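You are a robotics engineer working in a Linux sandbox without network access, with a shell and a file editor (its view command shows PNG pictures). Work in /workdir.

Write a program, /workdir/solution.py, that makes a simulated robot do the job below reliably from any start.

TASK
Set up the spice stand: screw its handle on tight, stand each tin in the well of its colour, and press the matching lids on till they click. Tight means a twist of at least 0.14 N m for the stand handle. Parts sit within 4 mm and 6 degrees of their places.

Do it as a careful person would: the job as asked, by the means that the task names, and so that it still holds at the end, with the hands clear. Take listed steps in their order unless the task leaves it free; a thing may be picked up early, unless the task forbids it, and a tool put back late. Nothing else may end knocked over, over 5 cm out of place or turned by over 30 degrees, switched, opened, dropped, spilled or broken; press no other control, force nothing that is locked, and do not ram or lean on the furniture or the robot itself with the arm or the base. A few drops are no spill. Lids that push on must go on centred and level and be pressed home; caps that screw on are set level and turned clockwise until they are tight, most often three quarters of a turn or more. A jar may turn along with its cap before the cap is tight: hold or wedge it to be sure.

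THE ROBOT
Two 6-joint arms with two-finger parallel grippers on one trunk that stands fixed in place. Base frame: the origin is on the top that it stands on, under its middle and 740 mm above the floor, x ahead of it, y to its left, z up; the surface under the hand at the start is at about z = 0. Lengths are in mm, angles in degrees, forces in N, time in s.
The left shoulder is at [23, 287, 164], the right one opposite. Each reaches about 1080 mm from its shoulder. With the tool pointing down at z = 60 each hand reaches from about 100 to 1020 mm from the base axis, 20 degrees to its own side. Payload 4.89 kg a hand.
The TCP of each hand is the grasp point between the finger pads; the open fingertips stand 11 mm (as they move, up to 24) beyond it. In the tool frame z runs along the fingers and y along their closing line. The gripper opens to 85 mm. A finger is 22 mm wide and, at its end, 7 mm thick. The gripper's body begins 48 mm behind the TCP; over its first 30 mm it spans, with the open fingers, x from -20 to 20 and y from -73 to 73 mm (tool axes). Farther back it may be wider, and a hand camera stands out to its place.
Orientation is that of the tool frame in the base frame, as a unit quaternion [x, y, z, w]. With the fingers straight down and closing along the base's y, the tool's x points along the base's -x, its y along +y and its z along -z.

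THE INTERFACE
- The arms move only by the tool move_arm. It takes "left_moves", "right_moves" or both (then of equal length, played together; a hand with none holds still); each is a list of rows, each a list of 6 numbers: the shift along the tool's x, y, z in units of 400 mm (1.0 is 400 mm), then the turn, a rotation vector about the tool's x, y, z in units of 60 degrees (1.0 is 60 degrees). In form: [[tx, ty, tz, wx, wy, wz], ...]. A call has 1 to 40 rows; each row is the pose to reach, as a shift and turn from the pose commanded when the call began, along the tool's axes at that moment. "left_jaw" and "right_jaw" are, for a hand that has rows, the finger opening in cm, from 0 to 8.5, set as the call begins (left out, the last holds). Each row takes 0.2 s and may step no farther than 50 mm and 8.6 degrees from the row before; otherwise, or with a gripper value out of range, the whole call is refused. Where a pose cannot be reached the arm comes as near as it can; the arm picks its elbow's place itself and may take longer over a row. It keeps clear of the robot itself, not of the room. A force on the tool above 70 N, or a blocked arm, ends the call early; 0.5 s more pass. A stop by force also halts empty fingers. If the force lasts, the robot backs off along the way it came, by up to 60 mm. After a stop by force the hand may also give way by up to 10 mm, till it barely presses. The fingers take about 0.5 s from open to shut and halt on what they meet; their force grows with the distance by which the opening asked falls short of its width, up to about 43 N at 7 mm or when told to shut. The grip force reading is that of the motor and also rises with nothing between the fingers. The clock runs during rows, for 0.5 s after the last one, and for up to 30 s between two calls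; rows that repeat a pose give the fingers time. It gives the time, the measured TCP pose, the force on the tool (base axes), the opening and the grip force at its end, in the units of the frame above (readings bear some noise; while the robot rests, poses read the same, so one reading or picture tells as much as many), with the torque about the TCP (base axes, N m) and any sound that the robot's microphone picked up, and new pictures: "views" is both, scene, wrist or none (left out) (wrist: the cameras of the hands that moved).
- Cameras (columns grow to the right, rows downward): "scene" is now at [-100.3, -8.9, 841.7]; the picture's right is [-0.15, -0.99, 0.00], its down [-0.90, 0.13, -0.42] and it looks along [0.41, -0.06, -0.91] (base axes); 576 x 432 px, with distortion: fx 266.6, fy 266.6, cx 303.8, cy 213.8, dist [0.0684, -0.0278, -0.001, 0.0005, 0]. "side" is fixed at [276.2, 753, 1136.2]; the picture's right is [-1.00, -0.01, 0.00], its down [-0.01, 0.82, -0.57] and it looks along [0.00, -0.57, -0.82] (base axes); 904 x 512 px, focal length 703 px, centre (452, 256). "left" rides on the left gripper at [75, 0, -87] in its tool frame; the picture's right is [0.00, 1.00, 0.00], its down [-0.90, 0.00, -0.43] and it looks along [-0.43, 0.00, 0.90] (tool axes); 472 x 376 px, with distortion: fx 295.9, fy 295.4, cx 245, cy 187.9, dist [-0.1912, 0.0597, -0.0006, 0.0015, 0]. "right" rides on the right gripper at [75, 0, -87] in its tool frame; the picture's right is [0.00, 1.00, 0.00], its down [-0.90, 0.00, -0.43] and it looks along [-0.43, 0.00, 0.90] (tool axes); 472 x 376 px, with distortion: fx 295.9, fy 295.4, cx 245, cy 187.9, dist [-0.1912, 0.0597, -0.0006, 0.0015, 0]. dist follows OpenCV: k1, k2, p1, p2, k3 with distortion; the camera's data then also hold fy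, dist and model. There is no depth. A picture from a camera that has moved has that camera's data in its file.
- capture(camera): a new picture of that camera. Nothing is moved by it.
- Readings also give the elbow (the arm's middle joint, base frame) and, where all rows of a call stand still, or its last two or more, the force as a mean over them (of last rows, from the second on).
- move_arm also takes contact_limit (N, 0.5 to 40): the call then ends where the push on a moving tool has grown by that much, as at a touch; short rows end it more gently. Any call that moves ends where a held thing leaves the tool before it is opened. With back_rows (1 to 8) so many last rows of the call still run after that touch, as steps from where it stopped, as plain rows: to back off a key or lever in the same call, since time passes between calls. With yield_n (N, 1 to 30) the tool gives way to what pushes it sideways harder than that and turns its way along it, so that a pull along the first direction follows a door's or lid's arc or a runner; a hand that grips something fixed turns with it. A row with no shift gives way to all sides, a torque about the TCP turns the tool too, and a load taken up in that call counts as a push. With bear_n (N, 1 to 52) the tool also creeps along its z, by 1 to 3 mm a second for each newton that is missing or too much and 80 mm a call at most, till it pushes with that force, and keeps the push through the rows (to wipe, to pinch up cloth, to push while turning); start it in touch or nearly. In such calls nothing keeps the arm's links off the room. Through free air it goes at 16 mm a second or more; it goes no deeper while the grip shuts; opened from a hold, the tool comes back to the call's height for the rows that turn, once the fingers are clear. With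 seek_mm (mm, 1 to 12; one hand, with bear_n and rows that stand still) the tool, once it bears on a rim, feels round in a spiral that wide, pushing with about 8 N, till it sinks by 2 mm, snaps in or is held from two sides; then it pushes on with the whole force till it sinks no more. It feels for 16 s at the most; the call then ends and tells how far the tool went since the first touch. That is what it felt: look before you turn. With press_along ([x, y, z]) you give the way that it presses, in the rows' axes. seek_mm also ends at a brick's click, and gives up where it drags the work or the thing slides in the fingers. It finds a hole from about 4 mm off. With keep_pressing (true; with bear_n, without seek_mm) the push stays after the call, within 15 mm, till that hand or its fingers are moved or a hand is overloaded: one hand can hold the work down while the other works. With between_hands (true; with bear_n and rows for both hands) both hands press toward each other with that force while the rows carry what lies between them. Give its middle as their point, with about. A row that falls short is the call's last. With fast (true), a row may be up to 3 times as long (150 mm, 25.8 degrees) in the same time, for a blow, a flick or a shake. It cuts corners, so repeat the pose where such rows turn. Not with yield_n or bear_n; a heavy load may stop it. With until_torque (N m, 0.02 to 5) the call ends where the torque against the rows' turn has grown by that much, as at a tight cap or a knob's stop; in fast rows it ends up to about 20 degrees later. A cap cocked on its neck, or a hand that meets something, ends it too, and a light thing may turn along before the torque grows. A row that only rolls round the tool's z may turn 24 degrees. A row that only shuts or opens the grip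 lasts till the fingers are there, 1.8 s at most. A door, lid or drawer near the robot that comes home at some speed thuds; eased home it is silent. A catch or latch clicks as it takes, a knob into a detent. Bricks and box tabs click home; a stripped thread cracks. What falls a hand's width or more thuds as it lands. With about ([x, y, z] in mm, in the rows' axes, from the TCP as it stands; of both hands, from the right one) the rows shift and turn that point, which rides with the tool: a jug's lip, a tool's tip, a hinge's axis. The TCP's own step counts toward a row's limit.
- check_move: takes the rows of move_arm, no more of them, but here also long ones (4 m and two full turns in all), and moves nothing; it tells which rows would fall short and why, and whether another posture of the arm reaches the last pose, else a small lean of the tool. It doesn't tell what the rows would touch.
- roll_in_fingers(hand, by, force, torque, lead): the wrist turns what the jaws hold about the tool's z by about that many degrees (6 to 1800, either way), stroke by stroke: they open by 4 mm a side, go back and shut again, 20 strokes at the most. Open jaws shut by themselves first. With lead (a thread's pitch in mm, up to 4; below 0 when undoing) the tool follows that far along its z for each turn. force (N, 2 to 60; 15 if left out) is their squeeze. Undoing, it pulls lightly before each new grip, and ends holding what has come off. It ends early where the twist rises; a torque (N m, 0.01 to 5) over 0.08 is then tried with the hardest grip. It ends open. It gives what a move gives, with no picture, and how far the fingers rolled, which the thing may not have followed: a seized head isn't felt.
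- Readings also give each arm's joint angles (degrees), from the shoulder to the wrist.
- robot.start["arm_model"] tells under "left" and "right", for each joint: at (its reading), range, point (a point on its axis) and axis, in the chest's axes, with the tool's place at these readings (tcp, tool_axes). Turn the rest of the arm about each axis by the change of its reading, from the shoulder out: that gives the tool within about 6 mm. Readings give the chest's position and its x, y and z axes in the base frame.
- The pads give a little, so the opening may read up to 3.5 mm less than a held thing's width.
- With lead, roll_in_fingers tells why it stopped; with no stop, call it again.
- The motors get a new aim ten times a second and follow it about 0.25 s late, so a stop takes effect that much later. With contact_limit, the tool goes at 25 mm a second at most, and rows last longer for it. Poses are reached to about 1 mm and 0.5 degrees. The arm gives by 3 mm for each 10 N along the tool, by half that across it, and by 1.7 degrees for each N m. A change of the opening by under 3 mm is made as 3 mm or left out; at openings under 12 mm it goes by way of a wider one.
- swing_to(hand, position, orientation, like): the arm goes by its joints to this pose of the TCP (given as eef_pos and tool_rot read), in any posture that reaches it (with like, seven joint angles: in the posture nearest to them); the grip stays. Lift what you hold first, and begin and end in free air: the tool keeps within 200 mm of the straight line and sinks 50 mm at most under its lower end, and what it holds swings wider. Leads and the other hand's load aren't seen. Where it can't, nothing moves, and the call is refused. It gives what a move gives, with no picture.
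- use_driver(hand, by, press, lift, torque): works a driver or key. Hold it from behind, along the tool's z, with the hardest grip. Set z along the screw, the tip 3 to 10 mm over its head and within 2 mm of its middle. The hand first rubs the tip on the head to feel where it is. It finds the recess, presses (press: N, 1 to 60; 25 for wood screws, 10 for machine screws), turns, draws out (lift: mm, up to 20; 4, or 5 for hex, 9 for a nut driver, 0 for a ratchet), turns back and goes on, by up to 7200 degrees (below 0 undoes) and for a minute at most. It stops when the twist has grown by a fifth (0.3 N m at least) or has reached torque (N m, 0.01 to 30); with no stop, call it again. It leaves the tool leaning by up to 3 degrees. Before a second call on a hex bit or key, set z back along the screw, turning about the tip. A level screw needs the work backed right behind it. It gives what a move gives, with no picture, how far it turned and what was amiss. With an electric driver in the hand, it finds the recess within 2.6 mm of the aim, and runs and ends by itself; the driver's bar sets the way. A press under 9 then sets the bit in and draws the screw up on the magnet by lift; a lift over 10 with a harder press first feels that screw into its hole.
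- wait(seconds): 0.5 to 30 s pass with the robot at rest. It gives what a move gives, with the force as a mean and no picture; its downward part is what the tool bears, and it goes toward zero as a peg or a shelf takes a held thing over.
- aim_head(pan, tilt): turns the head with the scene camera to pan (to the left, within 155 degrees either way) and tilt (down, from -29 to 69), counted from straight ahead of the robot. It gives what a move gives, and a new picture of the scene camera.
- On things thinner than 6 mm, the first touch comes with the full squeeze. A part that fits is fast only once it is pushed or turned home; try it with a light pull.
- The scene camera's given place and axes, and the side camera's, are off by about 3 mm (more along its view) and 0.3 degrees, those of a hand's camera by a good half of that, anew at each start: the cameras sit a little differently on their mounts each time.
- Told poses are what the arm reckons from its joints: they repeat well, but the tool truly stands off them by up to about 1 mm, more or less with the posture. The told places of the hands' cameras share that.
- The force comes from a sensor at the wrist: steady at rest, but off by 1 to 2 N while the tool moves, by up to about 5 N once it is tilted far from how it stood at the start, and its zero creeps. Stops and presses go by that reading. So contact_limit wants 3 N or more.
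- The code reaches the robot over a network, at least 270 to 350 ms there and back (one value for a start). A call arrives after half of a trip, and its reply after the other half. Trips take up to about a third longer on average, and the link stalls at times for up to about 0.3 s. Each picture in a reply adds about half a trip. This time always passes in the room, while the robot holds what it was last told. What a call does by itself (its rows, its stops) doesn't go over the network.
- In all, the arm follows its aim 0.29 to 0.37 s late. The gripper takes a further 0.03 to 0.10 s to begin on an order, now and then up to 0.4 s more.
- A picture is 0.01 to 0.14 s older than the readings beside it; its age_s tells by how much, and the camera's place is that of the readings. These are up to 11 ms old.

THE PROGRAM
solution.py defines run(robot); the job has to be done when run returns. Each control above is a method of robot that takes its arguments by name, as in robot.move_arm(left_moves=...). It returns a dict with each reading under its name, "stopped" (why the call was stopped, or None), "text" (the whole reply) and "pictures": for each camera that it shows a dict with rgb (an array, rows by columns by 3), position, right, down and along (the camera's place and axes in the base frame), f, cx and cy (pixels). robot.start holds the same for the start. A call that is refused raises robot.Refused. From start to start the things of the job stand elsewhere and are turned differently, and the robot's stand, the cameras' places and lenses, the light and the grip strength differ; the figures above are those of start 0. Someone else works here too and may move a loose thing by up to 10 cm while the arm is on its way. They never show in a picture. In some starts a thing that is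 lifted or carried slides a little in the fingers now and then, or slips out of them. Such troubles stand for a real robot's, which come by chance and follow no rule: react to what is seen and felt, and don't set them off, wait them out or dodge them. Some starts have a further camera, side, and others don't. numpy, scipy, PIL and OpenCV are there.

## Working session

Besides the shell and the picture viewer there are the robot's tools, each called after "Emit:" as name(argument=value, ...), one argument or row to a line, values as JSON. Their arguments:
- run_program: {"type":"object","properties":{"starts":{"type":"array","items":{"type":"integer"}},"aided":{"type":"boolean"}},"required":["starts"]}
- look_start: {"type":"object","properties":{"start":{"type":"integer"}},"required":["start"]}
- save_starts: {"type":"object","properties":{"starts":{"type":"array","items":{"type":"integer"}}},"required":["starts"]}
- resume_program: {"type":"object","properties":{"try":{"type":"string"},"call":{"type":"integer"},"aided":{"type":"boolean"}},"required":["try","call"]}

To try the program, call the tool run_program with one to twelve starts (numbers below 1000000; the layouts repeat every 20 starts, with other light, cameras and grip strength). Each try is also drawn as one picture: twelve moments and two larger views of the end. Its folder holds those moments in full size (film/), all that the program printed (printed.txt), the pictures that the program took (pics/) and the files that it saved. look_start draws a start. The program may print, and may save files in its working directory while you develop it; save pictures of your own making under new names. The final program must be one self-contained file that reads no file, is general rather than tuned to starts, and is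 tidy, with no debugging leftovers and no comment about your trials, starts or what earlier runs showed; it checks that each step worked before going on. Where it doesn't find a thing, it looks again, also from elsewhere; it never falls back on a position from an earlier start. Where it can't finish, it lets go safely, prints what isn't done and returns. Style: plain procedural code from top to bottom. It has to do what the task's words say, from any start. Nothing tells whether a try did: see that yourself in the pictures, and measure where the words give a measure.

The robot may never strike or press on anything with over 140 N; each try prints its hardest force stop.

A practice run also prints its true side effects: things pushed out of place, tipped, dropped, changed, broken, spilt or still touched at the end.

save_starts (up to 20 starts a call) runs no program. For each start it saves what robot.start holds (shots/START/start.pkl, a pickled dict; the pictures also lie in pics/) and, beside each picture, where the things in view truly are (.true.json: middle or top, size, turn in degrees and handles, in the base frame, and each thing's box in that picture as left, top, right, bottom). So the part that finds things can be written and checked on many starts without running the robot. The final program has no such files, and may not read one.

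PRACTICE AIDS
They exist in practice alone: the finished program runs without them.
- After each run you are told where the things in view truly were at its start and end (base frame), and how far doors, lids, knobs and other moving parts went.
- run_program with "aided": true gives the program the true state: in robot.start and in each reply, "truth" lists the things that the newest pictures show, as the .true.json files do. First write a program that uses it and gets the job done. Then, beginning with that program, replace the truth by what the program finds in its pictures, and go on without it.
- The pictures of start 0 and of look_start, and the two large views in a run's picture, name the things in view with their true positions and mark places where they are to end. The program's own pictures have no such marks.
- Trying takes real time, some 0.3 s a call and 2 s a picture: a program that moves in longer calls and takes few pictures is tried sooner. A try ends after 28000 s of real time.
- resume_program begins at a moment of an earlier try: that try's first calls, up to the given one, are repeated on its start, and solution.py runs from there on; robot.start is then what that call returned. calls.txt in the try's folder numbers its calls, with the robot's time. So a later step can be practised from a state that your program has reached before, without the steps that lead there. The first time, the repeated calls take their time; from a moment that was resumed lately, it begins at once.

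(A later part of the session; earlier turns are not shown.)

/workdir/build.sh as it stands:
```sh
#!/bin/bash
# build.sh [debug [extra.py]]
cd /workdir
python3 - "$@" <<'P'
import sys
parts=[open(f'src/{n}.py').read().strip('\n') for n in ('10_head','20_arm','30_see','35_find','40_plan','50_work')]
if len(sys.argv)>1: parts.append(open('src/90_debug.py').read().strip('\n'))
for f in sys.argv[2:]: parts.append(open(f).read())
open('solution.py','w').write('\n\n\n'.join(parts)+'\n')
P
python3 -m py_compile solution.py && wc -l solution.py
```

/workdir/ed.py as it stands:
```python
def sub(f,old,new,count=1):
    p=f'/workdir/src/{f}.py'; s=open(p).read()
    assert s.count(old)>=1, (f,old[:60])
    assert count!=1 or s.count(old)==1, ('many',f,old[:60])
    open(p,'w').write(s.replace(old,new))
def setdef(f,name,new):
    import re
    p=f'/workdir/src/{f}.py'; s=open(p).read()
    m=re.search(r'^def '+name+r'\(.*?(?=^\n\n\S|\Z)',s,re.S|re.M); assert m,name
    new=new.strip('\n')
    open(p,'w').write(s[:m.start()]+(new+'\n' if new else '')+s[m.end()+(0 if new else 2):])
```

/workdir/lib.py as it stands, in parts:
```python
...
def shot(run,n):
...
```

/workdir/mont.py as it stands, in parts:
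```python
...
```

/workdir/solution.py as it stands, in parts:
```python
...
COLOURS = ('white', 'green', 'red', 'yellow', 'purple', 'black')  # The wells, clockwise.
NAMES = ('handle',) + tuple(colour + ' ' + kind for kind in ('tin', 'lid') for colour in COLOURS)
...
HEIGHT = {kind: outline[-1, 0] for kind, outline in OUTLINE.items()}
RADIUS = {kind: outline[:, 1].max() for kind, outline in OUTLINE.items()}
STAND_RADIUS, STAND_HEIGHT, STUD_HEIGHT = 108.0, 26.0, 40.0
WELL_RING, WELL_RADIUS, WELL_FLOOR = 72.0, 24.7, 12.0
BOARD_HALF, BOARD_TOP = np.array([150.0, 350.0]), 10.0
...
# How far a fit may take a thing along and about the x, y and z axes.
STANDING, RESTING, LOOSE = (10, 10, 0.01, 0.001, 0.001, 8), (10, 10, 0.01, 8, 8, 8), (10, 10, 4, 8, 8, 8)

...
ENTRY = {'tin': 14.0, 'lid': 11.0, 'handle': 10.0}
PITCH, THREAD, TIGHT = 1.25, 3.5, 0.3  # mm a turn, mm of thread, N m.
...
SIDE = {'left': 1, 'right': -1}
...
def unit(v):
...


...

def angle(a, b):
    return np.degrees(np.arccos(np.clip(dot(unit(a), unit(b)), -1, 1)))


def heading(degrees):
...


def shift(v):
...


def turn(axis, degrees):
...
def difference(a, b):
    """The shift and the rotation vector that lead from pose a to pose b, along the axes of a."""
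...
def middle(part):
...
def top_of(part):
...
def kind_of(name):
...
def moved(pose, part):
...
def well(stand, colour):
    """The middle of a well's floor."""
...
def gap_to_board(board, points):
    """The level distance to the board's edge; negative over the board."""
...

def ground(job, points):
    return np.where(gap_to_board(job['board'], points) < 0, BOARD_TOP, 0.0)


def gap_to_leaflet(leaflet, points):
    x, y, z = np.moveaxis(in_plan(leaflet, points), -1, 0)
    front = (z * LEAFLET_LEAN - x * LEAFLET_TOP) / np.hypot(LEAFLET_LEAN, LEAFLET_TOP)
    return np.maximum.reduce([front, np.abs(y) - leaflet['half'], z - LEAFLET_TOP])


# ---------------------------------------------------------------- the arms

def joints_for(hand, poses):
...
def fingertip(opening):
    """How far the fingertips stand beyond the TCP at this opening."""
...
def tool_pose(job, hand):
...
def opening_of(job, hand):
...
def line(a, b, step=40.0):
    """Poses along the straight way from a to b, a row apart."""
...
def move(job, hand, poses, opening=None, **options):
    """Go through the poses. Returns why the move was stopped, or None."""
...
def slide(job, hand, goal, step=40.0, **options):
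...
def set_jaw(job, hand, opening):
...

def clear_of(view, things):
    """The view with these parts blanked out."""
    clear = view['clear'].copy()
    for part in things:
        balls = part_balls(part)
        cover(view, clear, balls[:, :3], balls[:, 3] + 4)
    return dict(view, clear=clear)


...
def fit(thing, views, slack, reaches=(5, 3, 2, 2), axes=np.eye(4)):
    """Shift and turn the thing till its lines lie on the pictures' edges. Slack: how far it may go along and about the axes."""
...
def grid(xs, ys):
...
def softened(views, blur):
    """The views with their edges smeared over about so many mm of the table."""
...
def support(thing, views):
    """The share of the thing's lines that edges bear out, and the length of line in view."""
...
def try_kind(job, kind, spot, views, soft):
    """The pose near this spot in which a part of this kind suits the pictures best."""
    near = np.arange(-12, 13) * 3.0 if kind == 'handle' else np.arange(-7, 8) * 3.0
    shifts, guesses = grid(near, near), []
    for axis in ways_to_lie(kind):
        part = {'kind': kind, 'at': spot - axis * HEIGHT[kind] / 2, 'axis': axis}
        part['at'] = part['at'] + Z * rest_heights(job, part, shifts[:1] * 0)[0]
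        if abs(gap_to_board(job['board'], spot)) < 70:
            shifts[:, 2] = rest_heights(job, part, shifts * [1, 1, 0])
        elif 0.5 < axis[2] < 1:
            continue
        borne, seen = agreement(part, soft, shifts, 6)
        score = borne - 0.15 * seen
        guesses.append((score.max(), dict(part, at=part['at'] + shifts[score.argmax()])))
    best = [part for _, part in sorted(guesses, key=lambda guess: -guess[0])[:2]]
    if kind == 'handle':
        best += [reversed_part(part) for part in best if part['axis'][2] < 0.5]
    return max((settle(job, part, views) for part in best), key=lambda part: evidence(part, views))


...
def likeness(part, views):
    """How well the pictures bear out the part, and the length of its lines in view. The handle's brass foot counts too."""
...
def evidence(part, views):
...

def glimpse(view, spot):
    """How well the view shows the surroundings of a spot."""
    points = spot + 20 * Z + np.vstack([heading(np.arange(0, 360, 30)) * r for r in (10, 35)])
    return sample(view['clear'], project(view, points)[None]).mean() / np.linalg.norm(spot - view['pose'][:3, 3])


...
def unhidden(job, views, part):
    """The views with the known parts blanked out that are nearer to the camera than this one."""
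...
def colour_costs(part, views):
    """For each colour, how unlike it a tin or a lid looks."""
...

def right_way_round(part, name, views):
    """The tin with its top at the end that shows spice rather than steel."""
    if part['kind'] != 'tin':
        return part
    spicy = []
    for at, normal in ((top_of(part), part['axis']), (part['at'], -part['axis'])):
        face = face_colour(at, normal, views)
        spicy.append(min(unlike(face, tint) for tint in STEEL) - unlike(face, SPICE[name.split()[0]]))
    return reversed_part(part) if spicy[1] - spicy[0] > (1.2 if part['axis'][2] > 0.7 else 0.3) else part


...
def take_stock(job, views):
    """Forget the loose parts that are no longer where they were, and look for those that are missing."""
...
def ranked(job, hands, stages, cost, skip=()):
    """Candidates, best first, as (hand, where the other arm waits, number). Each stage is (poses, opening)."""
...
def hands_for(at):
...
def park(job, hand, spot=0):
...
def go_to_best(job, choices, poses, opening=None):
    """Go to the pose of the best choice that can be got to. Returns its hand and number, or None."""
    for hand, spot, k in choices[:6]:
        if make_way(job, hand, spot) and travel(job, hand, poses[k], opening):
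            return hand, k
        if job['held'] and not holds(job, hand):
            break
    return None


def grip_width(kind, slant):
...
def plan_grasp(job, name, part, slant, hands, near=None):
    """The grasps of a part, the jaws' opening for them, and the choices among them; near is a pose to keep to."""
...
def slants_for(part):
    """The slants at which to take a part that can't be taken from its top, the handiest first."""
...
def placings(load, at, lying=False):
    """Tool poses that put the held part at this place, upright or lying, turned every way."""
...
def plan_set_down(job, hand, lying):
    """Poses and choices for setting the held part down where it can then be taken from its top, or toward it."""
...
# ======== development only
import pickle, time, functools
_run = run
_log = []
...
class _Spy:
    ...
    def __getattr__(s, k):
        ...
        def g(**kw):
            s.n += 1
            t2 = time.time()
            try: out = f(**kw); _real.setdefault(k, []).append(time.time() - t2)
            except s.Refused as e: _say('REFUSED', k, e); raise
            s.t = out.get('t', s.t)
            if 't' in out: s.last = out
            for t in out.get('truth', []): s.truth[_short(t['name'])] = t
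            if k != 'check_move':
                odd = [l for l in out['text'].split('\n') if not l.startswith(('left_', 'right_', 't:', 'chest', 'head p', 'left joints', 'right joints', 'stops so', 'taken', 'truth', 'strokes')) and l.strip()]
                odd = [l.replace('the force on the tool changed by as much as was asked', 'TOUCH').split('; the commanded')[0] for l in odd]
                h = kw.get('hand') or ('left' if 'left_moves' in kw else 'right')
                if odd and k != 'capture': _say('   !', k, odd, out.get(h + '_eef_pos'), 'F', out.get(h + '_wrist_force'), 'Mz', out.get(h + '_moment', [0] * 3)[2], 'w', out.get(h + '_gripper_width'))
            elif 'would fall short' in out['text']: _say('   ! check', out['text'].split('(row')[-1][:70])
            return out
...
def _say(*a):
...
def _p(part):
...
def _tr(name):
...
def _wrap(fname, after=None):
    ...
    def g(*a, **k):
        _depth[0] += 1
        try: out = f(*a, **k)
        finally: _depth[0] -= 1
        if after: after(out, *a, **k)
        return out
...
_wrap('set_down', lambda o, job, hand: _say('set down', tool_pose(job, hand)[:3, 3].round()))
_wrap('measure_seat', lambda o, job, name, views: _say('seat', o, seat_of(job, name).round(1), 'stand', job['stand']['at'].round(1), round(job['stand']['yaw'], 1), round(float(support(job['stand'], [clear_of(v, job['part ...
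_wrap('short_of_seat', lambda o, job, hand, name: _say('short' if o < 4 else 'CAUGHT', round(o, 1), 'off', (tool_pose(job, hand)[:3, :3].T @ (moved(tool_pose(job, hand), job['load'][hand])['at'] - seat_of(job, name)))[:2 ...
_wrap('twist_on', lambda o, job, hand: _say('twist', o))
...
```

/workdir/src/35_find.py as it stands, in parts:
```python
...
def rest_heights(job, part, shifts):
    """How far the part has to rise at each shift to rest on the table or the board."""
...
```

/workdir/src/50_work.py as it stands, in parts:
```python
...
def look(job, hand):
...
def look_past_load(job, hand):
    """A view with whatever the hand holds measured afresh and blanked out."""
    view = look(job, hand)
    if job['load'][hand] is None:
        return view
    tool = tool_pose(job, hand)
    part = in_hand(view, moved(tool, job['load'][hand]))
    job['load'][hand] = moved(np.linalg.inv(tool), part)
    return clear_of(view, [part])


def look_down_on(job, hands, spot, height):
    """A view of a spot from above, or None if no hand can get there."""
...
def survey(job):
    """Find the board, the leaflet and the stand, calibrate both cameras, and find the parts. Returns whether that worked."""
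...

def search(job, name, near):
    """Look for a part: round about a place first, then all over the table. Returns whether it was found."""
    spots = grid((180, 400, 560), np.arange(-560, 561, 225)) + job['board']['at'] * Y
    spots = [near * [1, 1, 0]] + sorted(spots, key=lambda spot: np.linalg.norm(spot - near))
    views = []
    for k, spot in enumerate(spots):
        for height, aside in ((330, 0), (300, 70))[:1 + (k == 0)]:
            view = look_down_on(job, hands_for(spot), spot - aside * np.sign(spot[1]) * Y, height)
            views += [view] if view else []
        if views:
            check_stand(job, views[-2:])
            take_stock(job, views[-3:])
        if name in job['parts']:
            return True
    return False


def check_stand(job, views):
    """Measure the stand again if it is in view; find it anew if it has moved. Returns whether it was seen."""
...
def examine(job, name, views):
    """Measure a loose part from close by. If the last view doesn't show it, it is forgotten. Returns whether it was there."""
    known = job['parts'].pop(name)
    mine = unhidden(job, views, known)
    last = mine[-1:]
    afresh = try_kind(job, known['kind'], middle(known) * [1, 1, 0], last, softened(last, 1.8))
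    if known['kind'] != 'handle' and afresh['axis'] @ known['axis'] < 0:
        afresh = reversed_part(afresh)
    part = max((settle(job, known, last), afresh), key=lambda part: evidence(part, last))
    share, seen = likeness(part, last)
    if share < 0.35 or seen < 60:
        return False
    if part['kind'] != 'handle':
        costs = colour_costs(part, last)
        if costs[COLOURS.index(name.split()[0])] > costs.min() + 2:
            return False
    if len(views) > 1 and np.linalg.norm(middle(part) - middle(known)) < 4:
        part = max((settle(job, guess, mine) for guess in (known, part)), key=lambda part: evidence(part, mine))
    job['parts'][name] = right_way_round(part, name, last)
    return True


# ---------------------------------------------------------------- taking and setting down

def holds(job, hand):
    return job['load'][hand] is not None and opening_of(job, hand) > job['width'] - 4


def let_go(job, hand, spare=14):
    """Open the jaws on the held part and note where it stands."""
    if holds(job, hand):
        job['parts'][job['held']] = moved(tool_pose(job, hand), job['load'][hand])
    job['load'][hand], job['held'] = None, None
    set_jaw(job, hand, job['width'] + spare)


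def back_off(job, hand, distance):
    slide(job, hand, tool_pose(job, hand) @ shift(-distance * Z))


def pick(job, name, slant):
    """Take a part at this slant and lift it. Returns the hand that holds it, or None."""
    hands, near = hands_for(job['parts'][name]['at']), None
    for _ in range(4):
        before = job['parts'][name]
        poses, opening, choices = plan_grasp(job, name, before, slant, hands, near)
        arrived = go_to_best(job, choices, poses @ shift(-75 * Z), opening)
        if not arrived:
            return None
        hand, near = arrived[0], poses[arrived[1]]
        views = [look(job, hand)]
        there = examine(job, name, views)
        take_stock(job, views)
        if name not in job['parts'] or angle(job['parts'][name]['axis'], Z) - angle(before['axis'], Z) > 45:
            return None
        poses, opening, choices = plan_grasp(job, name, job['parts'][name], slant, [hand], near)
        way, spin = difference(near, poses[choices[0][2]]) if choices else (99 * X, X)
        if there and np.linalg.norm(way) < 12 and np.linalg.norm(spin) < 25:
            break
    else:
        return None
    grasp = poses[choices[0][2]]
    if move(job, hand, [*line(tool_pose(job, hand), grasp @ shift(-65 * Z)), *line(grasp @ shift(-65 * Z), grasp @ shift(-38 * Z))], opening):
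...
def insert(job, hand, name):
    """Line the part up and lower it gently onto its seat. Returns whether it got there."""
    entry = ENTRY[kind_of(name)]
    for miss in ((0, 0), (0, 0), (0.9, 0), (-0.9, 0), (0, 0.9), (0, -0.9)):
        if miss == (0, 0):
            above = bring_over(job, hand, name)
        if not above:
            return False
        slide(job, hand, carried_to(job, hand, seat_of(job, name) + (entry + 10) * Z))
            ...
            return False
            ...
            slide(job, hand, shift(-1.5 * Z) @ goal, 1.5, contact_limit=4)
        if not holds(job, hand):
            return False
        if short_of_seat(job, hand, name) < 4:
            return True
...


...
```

View /workdir/v/a.png

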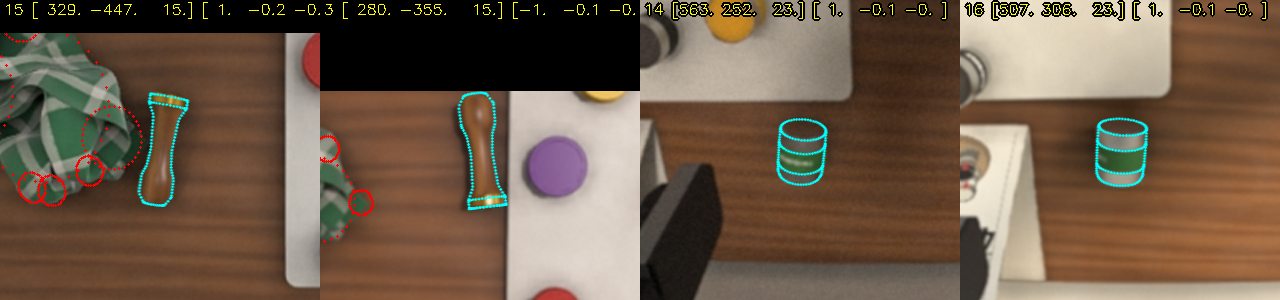

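```bash
cd /workdir && python3 - <<'E'
exec(open('/workdir/ed.py').read())
setdef('10_head','ground','''
def ground(job, points):
    """The height of whatever lies under the points: the table, the board, the stand, or a part on the stand."""
    level = np.where(gap_to_board(job['board'], points) < 0, BOARD_TOP, 0.0)
    if job['stand'] and (level_gap(points, job['stand']['at']) < STAND_RADIUS).any():
        discs = [(job['stand']['at'] + STAND_HEIGHT * Z, STAND_RADIUS)]
        discs += [(well(job['stand'], colour), WELL_RADIUS) for colour in COLOURS]
        discs += [(top_of(job['parts'][name]), RADIUS[kind_of(name)]) for name in NAMES if name in job['placed']]
        for top, radius in discs:
            level = np.where(level_gap(points, top) < radius, top[2], level)
    return level
''')
sub('10_head','''def angle(a, b):''','''def level_gap(a, b):
    return np.linalg.norm((a - b)[..., :2], axis=-1)


def angle(a, b):''')
sub('35_find',"        if abs(gap_to_board(job['board'], spot)) < 70:\n","        if abs(gap_to_board(job['board'], spot)) < 70 or level_gap(spot, job['stand']['at']) < STAND_RADIUS + 50:\n")
sub('35_find',"def glimpse(view, spot):",'''def find_on_stand(job, name, views):
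    """Look for a part that has fallen onto the stand. Returns whether it is there."""
    views = [clear_of(view, job['parts'].values(), -4) for view in views]
    soft, near = softened(views, 1.8), np.arange(-105, 106, 42)
    spots = [spot for spot in job['stand']['at'] * [1, 1, 0] + grid(near, near) if level_gap(spot, job['stand']['at']) < 125]
    found = [try_kind(job, kind_of(name), spot, views, soft) for spot in spots]
    found = [part for part in found if likeness(part, views)[0] > 0.4 and has_colour(part, name, views)]
    if found:
        job['parts'][name] = right_way_round(max(found, key=lambda part: evidence(part, views)), name, views)
    return bool(found)


def glimpse(view, spot):''')
sub('35_find',"def right_way_round(",'''def has_colour(part, name, views):
    if part['kind'] == 'handle':
        return True
    costs = colour_costs(part, views)
    return costs[COLOURS.index(name.split()[0])] < costs.min() + 2


def right_way_round(''')
sub('30_see','def clear_of(view, things):','def clear_of(view, things, margin=4):')
sub('30_see','balls[:, 3] + 4)\n    return dict','balls[:, 3] + margin)\n    return dict')
sub('50_work',"""    if share < 0.35 or seen < 60:
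        return False
    if part['kind'] != 'handle':
        costs = colour_costs(part, last)
        if costs[COLOURS.index(name.split()[0])] > costs.min() + 2:
            return False
""","""    if share < 0.35 or seen < 60 or not has_colour(part, name, last):
        return False
""")
setdef('50_work','search','''
def search(job, name, near):
    """Look for a part: round about a place first, then on the stand, then all over the table. Returns whether it was found."""
    stand = job['stand']['at']
    spots = sorted(grid((180, 400, 560), np.arange(-560, 561, 225)) + stand * Y, key=lambda spot: level_gap(spot, near))
    for spot in [near * [1, 1, 0], stand] + spots:
        places = [(spot, 330), (spot - 70 * np.sign(spot[1]) * Y, 300)][:1 if any(spot is other for other in spots) else 2]
        views = [view for view in (look_down_on(job, hands_for(spot), *place) for place in places) if view]
        if views:
            check_stand(job, views)
            take_stock(job, views)
        if name in job['parts'] or (views and level_gap(spot, stand) < STAND_RADIUS + 50 and find_on_stand(job, name, views)):
            return True
    return False
''')
s=open('/workdir/src/50_work.py').read()
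s=s[:s.index('# ---------------------------------------------------------------- taking and setting down')]
s+='''# ---------------------------------------------------------------- taking and setting down

def holds(job, hand):
    """Whether the hand still holds its part; if that has slipped out, note where."""
    if job['load'][hand] is not None and opening_of(job, hand) < job['width'] - 4:
        job['last'][job['held']] = middle(moved(tool_pose(job, hand), job['load'][hand]))
        job['load'][hand], job['held'] = None, None
    return job['load'][hand] is not None


def let_go(job, hand, spare):
    """Open the jaws on the held part and note where it stands."""
    if holds(job, hand):
        part = job['parts'][job['held']] = moved(tool_pose(job, hand), job['load'][hand])
        job['last'][job['held']] = middle(part)
        job['load'][hand], job['held'] = None, None
        set_jaw(job, hand, job['width'] + spare)


def back_off(job, hand, distance):
    slide(job, hand, tool_pose(job, hand) @ shift(-distance * Z))


def pick(job, name, slant):
    """Take a part at this slant, measuring it twice on the way down, and lift it. Returns the hand that holds it, or None."""
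    hands, near = hands_for(job['parts'][name]['at']), None
    for _ in range(4):
        poses, opening, choices = plan_grasp(job, name, job['parts'][name], slant, hands, near)
        arrived = go_to_best(job, choices, poses @ shift(-75 * Z), opening)
        if not arrived:
            return None
        hand, near, views = arrived[0], poses[arrived[1]], []
        for height in (38, 0):
            views.append(look(job, hand))
            before = job['parts'][name]
            examine(job, name, views)
            take_stock(job, views[-1:])
            part = job['parts'].get(name)
            same = part is not None and angle(part['axis'], before['axis']) < 45
            poses, opening, choices = plan_grasp(job, name, part, slant, [hand], near) if same else (None, 0, [])
            way, spin = difference(near, poses[choices[0][2]]) if choices else (np.inf * Z, Z)
            if np.linalg.norm(way) > 12 or np.linalg.norm(spin) > 25:
                break
            near = poses[choices[0][2]]
            if height == 0:
                return grip(job, hand, name, near, opening, grip_width(kind_of(name), slant))
            way_in = [*line(tool_pose(job, hand), near @ shift(-65 * Z)), near @ shift(-height * Z)]
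            if move(job, hand, way_in, opening):
                break
        if len(views) > 1:
            back_off(job, hand, 40)
        if not same:
            return None
    return None


def grip(job, hand, name, grasp, opening, width):
    """Go down round the part, shut the jaws and lift it. Returns the hand if it holds the part."""
    slide(job, hand, grasp @ shift(-34 * Z), opening=opening)
    slide(job, hand, grasp, 5, contact_limit=5)
    if np.linalg.norm(difference(tool_pose(job, hand), grasp)[0]) < 3.5:
        set_jaw(job, hand, 0)
        if abs(opening_of(job, hand) - width) < 3.5:
            load = moved(np.linalg.inv(tool_pose(job, hand)), job['parts'].pop(name))
            axis = unit(load['axis'] * [1, 0, 1])
            load.update(at=middle(load) * [1, 0, 1] - axis * HEIGHT[load['kind']] / 2, axis=axis)
            load.pop('sunk', None)
            job['load'][hand], job['held'], job['width'] = load, name, opening_of(job, hand)
            slide(job, hand, shift(30 * Z) @ tool_pose(job, hand))
            if not holds(job, hand):
                return None
            look_past_load(job, hand)
            return hand
        set_jaw(job, hand, opening)
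    back_off(job, hand, 60)
    return None


def carried_to(job, hand, at):
    """The pose, nearest to the present one, in which the held part stands upright at this place."""
    tool = tool_pose(job, hand)
    part = moved(tool, job['load'][hand])
    return shift(at) @ turn(unit(np.cross(part['axis'], Z)), angle(part['axis'], Z)) @ shift(-part['at']) @ tool


def set_down(job, hand):
    """Set the held part down on a free spot: upright if the hand can do that, else lying."""
    for lying in (False, True, False):
        poses, choices = plan_set_down(job, hand, lying) if holds(job, hand) else (None, [])
        arrived = go_to_best(job, choices, shift(25 * Z) @ poses) if choices else None
        if arrived and holds(job, hand):
            goal = poses[arrived[1]]
            spot = moved(goal, job['load'][hand])['at']
            look_past_load(job, hand)
            if not lying:
                goal = carried_to(job, hand, spot)
                slide(job, hand, shift(20 * Z) @ goal)
            if not slide(job, hand, shift(6 * Z) @ goal, 5, contact_limit=4):
                slide(job, hand, shift(-6 * Z) @ goal, 1, contact_limit=3)
            break
    else:
        if holds(job, hand):
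            slide(job, hand, shift(-tool_pose(job, hand)[2, 3] * Z) @ tool_pose(job, hand), 3, contact_limit=4)
    if holds(job, hand):
        let_go(job, hand, 14)
        back_off(job, hand, 60)


def slant_for(job, name, tried=()):
    """The handiest slant at which the part can be taken, or None."""
    part = job['parts'][name]
    slants = [s for s in (0,) * bool(part['axis'][2] > 0.7) + slants_for(part) if s not in tried]
    return next((s for s in slants if plan_grasp(job, name, part, s, hands_for(part['at']))[2]), None)


def make_room(job, name):
    """Move a loose part away that lies close to this one. If there is none, allow the fingers nearer to the soft napkin."""
    gaps = {other: level_gap(middle(part), middle(job['parts'][name])) for other, part in job['parts'].items()}
    for other in sorted(gaps, key=gaps.get)[1:]:
        slant = slant_for(job, other) if gaps[other] < 80 and other not in job['placed'] else None
        if slant is not None:
            hand = pick(job, other, slant)
            if hand:
                set_down(job, hand)
            return
    job['clutter'] = [r - np.array([0, 0, 5, 0, 0, 0, 0, 7, 0]) for r in job['clutter'] if r[7] > 7]


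def fetch(job, name):
    """Get the part into a hand, held from its top; find it and stand it up first if need be. Returns the hand, or None."""
    failures = []
    for _ in range(10):
        if name not in job['parts']:
            failures = []
            if not search(job, name, job['last'].get(name, job['stand']['at'])):
                return None
        job['last'][name] = middle(job['parts'][name])
        slant = slant_for(job, name, [s for s in failures if failures.count(s) > 1])
        if slant is None:
            make_room(job, name)
            failures = []
            continue
        hand = pick(job, name, slant)
        if hand and slant == 0:
            return hand
        failures = [] if hand else failures + [slant]
        if hand:
            set_down(job, hand)
    return None


# ---------------------------------------------------------------- putting together

def tin_for(name):
    return name.replace('lid', 'tin')


def seat_of(job, name):
    """Where the part's foot comes to rest: on the well's floor, round its tin, or on the start of the stud's thread."""
    if name == 'handle':
        return job['stand']['at'] + (STUD_HEIGHT - ENTRY['handle']) * Z
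    colour, kind = name.split()
    return well(job['stand'], colour) if kind == 'tin' else top_of(job['parts'][tin_for(name)]) - ENTRY['lid'] * Z


def measure_seat(job, name, views):
    """Measure the stand, and for a lid its tin. Returns whether the seat was seen."""
    stand_seen = check_stand(job, views)
    if kind_of(name) != 'lid':
        return stand_seen
    tin = job['parts'][tin_for(name)]
    mine = unhidden(job, views, tin)
    tin = fit(tin, mine, SEATED)
    share, seen = support(tin, mine)
    if share < 0.35 or seen < 50:
        return False
    job['parts'][tin_for(name)] = tin
    return True


def bring_over(job, hand, name):
    """Carry the part to above its seat and look at both. Returns that view, or None."""
    entry = ENTRY[kind_of(name)]
    for _ in range(4):
        seat, load = seat_of(job, name), job['load'][hand]
        poses = placings(load, seat)
        stages = [(shift(rise * Z) @ poses, job['width'] + 12) for rise in (0, 25, entry + 55)]
        choices = ranked(job, [hand], stages, np.zeros(len(poses)), ['stand', tin_for(name)])
        arrived = go_to_best(job, choices, stages[-1][0])
        if not holds(job, hand) or not arrived:
            return None
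        view = look_past_load(job, hand)
        if not measure_seat(job, name, [view]):
            wide = look_down_on(job, [hand], job['stand']['at'], 330)
            if not holds(job, hand) or not wide or not check_stand(job, [wide]):
                return None
        elif np.linalg.norm(seat_of(job, name) - seat) < 5 and angle(load['axis'], job['load'][hand]['axis']) < 5:
            return view
    return None


def short_of_seat(job, hand, name):
    return (moved(tool_pose(job, hand), job['load'][hand])['at'] - seat_of(job, name))[2]


def feel_round(job, hand):
    """Bear lightly on the rim and go round in a small spiral, so that the held part slips in."""
    steps = np.arange(32)
    radii = np.clip(np.minimum((steps - 4) * 0.22, (31 - steps) * 0.7), 0, 2.6)
    move(job, hand, tool_pose(job, hand) @ shift(heading(steps * 50) * radii[:, None]), bear_n=3)


def insert(job, hand, name):
    """Line the part up and lower it gently onto its seat. Returns whether it got there."""
    entry = ENTRY[kind_of(name)]
    for _ in range(4):
        above = bring_over(job, hand, name)
        if not above:
            return False
        slide(job, hand, carried_to(job, hand, seat_of(job, name) + (entry + 10) * Z))
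        if not holds(job, hand):
            return False
        seat = seat_of(job, name)
        if not measure_seat(job, name, [above, look_past_load(job, hand)]) or level_gap(seat, seat_of(job, name)) > 5:
            continue
        goal = carried_to(job, hand, seat_of(job, name))
        slide(job, hand, shift((entry + 2.5) * Z) @ goal)
        if kind_of(name) != 'lid' and holds(job, hand):
            slide(job, hand, shift(-4 * Z) @ goal, 1, contact_limit=3)
        if holds(job, hand) and short_of_seat(job, hand, name) > 4:
            feel_round(job, hand)
        if not holds(job, hand):
            return False
        if -3 < short_of_seat(job, hand, name) < 4.5:
            return True
        slide(job, hand, shift(20 * Z) @ tool_pose(job, hand))
        if not holds(job, hand):
            return False
    return False


def twist_on(job, hand):
    """The torque, in N m, with which the hand turns its load clockwise."""
    return job['now'][hand + '_moment'][2]


def screw_tight(job, hand):
    """Turn the handle home and then tighten it with the hardest grip. Returns whether the twist got high enough."""
    for _ in range(8):
        job['now'] = job['robot'].roll_in_fingers(hand=hand, by=240, force=20, torque=0.2, lead=PITCH)
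        if job['now']['stopped']:
            break
    set_jaw(job, hand, 0)
    twists = []
    for _ in range(20):
        move(job, hand, [tool_pose(job, hand) @ turn(Z, 3)] * 3)
        twists.append(twist_on(job, hand))
        if len(twists) > 1 and np.mean(twists[-2:]) > TIGHT:
            return True
    return False


def press_down(job, hand, depth, force):
    """Press straight down with this force and ease off again. Returns whether a click was heard."""
    start = tool_pose(job, hand)
    slide(job, hand, shift(-depth * Z) @ start, 1, contact_limit=force)
    return 'snap' in job['heard'] or 'click' in job['heard']


def press_with_fingertips(job, hand, lid):
    """Press a lid that sits level on its tin home with the shut fingers. Returns whether it clicked."""
    above = shift(top_of(lid) + (fingertip(0) + 4) * Z)
    above[:3, :3] = tool_pose(job, hand)[:3, :3]
    set_jaw(job, hand, 0)
    slide(job, hand, above)
    clicked = press_down(job, hand, 24, 38)
    slide(job, hand, shift(60 * Z) @ above)
    return clicked


def in_place(job, name, views):
    """Measure a part that was put on the stand. Returns whether it is seen to sit where it belongs."""
    part = job['parts'][name]
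    mine = unhidden(job, views, part)
    level = fit(part, mine, SEATED)
    share = support(level, mine)[0]
    if share < max(0.3, support(fit(part, mine, LOOSE), mine)[0] - 0.15) or np.linalg.norm(level['at'] - part['at']) > 4:
        return False
    job['parts'][name] = level
    return True


def put_on(job, hand, name):
    """Fit the held part to the stand. Returns whether it is seen to be in place, and tight or clicked home."""
    job['heard'] = ''
    if not insert(job, hand, name):
        set_down(job, hand)
        return False
    seat, kind = seat_of(job, name), kind_of(name)
    fast = kind == 'tin' or (press_down(job, hand, 11, 24) if kind == 'lid' else screw_tight(job, hand))
    let_go(job, hand, 11)
    job['parts'][name] = {'kind': kind, 'at': seat - THREAD * Z * (kind == 'handle'), 'axis': Z}
    if kind == 'tin':
        job['parts'][name]['sunk'] = ENTRY['tin']
    slide(job, hand, shift(70 * Z) @ tool_pose(job, hand))
    views = [look(job, hand)]
    job['placed'].add(name)
    check_stand(job, views)
    if not in_place(job, name, views):
        job['placed'].remove(name)
        return False
    return fast or (kind == 'lid' and press_with_fingertips(job, hand, job['parts'][name]))


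def next_part(job, done, tries):
    """The first part in the task's order that can still be fitted, or None."""
    return next((name for name in NAMES if name not in job['placed'] and tries.count(name) < 4
                 and (kind_of(name) != 'lid' or tin_for(name) in done)), None)


def run(robot):
    job = {'robot': robot, 'now': robot.start, 'heard': '', 'parts': {}, 'last': {}, 'placed': set(), 'clutter': [],
           'held': None, 'width': 0.0, 'load': dict.fromkeys(SIDE), 'stand': None,
           'board': {'kind': 'board', 'at': np.array([310.0, 0, 0]), 'axis': Z, 'yaw': 0.0},
           'leaflet': {'at': np.array([470.0, 0, 0]), 'yaw': 0.0, 'half': 400},
           'mount': {hand: np.eye(4) for hand in SIDE}, 'white': {hand: np.full(3, 190.0) for hand in SIDE}}
    done, tries = [], []
    name = survey(job) and 'handle'
    while name:
        hand = fetch(job, name)
        tries += [name] * (1 if hand else 2)
        if hand and put_on(job, hand, name):
            done.append(name)
        name = next_part(job, done, tries)
    for hand in SIDE:
        park(job, hand)
    print('Not done: ' + ', '.join(name for name in NAMES if name not in done) if len(done) < len(NAMES) else 'All done.')
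'''
open('/workdir/src/50_work.py','w').write(s)
sub('10_head',"STANDING, RESTING, LOOSE = (10, 10, 0.01, 0.001, 0.001, 8), (10, 10, 0.01, 8, 8, 8), (10, 10, 4, 8, 8, 8)","SEATED, STANDING = (3, 3, 0.1, 0.001, 0.001, 0.001), (10, 10, 0.01, 0.001, 0.001, 8)\nRESTING, LOOSE = (10, 10, 0.01, 8, 8, 8), (10, 10, 4, 8, 8, 8)")
sub('40_plan',"""        if job['held'] and not holds(job, hand):
            break
""","""        if loaded and not holds(job, hand):
            break
""")
sub('40_plan',"""    for hand, spot, k in choices[:6]:
""","""    loaded = job['held']
    for hand, spot, k in choices[:6]:
""")
sub('50_work',"""    if job['load'][hand] is None:
        return view
""","""    if not holds(job, hand):
        return view
""")
sub('90_debug',"_wrap('measure_seat', lambda o, job, name, views: _say('seat', o, seat_of(job, name).round(1), 'stand', job['stand']['at'].round(1), round(job['stand']['yaw'], 1), round(float(support(job['stand'], [clear_of(v, job['parts'].values()) for v in views])[0]), 2)))",
"_wrap('measure_seat', lambda o, job, name, views: o or _say('SEAT NOT SEEN'))\n_wrap('make_room', lambda o, job, name: _say('MAKE ROOM', name))\n_wrap('find_on_stand', lambda o, job, name, views: _say('ON STAND', name, o, _p(job['parts'][name]) if o else '', _tr(name)))\n_wrap('press_with_fingertips', lambda o, *a: _say('FINGERTIPS', o))\n_wrap('feel_round', lambda o, *a: _say('felt round'))")
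sub('90_debug',"_say('short' if o < 4 else 'CAUGHT', round(o, 1)","o < 13 and _say('short' if o < 4.5 else 'CAUGHT', round(o, 1)")
sub('90_debug',"import pickle, time, functools","import pickle, time, functools\nnp.set_printoptions(suppress=True)")
sub('90_debug',"                if odd and k != 'capture':","                if odd and k != 'capture' and not (len(odd) == 1 and ('TOUCH' in odd[0] or 'rolled: 240' in odd[0])):")
sub('90_debug',"    finally:\n","    except Exception:\n        import traceback; _say('CRASH', traceback.format_exc()[-900:])\n    finally:\n")
E
./build.sh debug; python3 -m pyflakes solution.py 2>/dev/null | head; cat > /tmp/a.py <<'E'
exec(open('/workdir/lib.py').read())
R='013_start0'
# find_on_stand smoke test: forget a placed part and look for it
for n,name in ((352,'black tin'),(352,'green tin'),(970,'yellow lid'),(970,'white lid'),(326,'black tin')):
    job,v,T=shot(R,n); job['placed'].discard(name); job['parts'].pop(name); t=time.time()
    ok=find_on_stand(job,name,[v]); print(name,ok,(middle(job['parts'][name]).round(),job['parts'][name]['axis'].round(2),likeness(job['parts'][name],[v])) if ok else '',T[name]['centre'],round(time.time()-t,1))
E
python3 /tmp/a.py
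```

```text
1696 solution.py
black tin True (array([231.,   3.,  48.]), array([ 0., -0.,  1.]), (np.float64(0.7034221729466752), np.float64(303.77355647336276))) [231.0, 3.0, 48.0] 4.5
green tin True (array([341.,  -4.,  68.]), array([-0.24,  0.02,  0.97]), (np.float64(0.565462679960325), np.float64(106.28803308855501))) [356.0, -8.0, 48.0] 4.2
yellow lid True (array([227., -66.,  76.]), array([-0.09,  0.  ,  1.  ]), (np.float64(0.7744950382331643), np.float64(203.38826427602652))) [283.0, -107.0, 70.0] 2.3
white lid True (array([227., -66.,  76.]), array([-0.09,  0.  ,  1.  ]), (np.float64(0.7744950382331643), np.float64(203.38826427602652))) [326.0, 175.0, 17.0] 2.1
black tin True (array([296.,  29.,  59.]), array([0.86, 0.51, 0.  ]), (np.float64(0.6996175825619351), np.float64(48.45951338282124))) [393.0, 115.0, 36.0] 4.3
```

```bash
cd /workdir && python3 - <<'E'
exec(open('/workdir/ed.py').read())
setdef('35_find','find_on_stand','''
def find_on_stand(job, name, views):
    """Look for a part that has fallen onto the stand. Returns whether it is there."""
    kind, near = kind_of(name), np.arange(-105, 106, 42)
    views = [clear_of(view, [part for part in job['parts'].values() if part['kind'] == kind]) for view in views]
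    soft, found = softened(views, 1.8), []
    for spot in job['stand']['at'] * [1, 1, 0] + grid(near, near):
        part = try_kind(job, kind, spot, views, soft)
        share, seen = likeness(part, views)
        sunk = rest_heights(job, part, np.zeros((1, 3)))[0]
        if share > 0.45 and seen > 150 * len(views) and -5 < sunk < 16 and has_colour(part, name, views):
            found.append(part)
    if found:
        job['parts'][name] = right_way_round(max(found, key=lambda part: evidence(part, views)), name, views)
    return bool(found)
''')
sub('30_see','def clear_of(view, things, margin=4):','def clear_of(view, things):')
sub('30_see','balls[:, 3] + margin)\n    return dict','balls[:, 3] + 4)\n    return dict')
E
cat > /tmp/a.py <<'E'
exec(open('/workdir/lib.py').read())
R='013_start0'
for n,name in ((352,'black tin'),(401,'green tin'),(401,'red tin'),(865,'yellow lid'),(865,'white lid'),(865,'red lid'),(865,'black lid'),(326,'black tin'),(401,'white tin'),(401,'handle')):
    job,v,T=shot(R,n); job['placed'].discard(name); job['parts'].pop(name); t=time.time()
    h=v['hand']
    if job['load'][h] is not None: v=clear_of(v,[moved(tool_pose(job,h),job['load'][h])])
    ok=find_on_stand(job,name,[v]); print(name,ok,(middle(job['parts'][name]).round(),job['parts'][name]['axis'].round(2),np.round(likeness(job['parts'][name],[v]),2)) if ok else '',T[name]['centre'],round(time.time()-t,1))
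E
python3 /tmp/a.py; ./build.sh debug
```

```text
black tin True (array([231.,   3.,  48.]), array([ 0., -0.,  1.]), array([  0.7 , 303.77])) [231.0, 3.0, 48.0] 4.7
green tin False  [356.0, -8.0, 48.0] 4.6
red tin False  [349.0, -79.0, 48.0] 4.7
yellow lid False  [283.0, -107.0, 70.0] 2.4
white lid True (array([296.,  36.,  29.]), array([ 0., -0.,  1.]), array([  0.69, 194.02])) [326.0, 175.0, 17.0] 2.5
red lid False  [400.0, -201.0, 17.0] 2.5
black lid False  [226.0, -292.0, 17.0] 2.6
black tin False  [393.0, 115.0, 36.0] 5.0
white tin False  [119.0, 196.0, 23.0] 5.0
handle False  [290.0, -37.0, 83.0] 48.6
1700 solution.py
```

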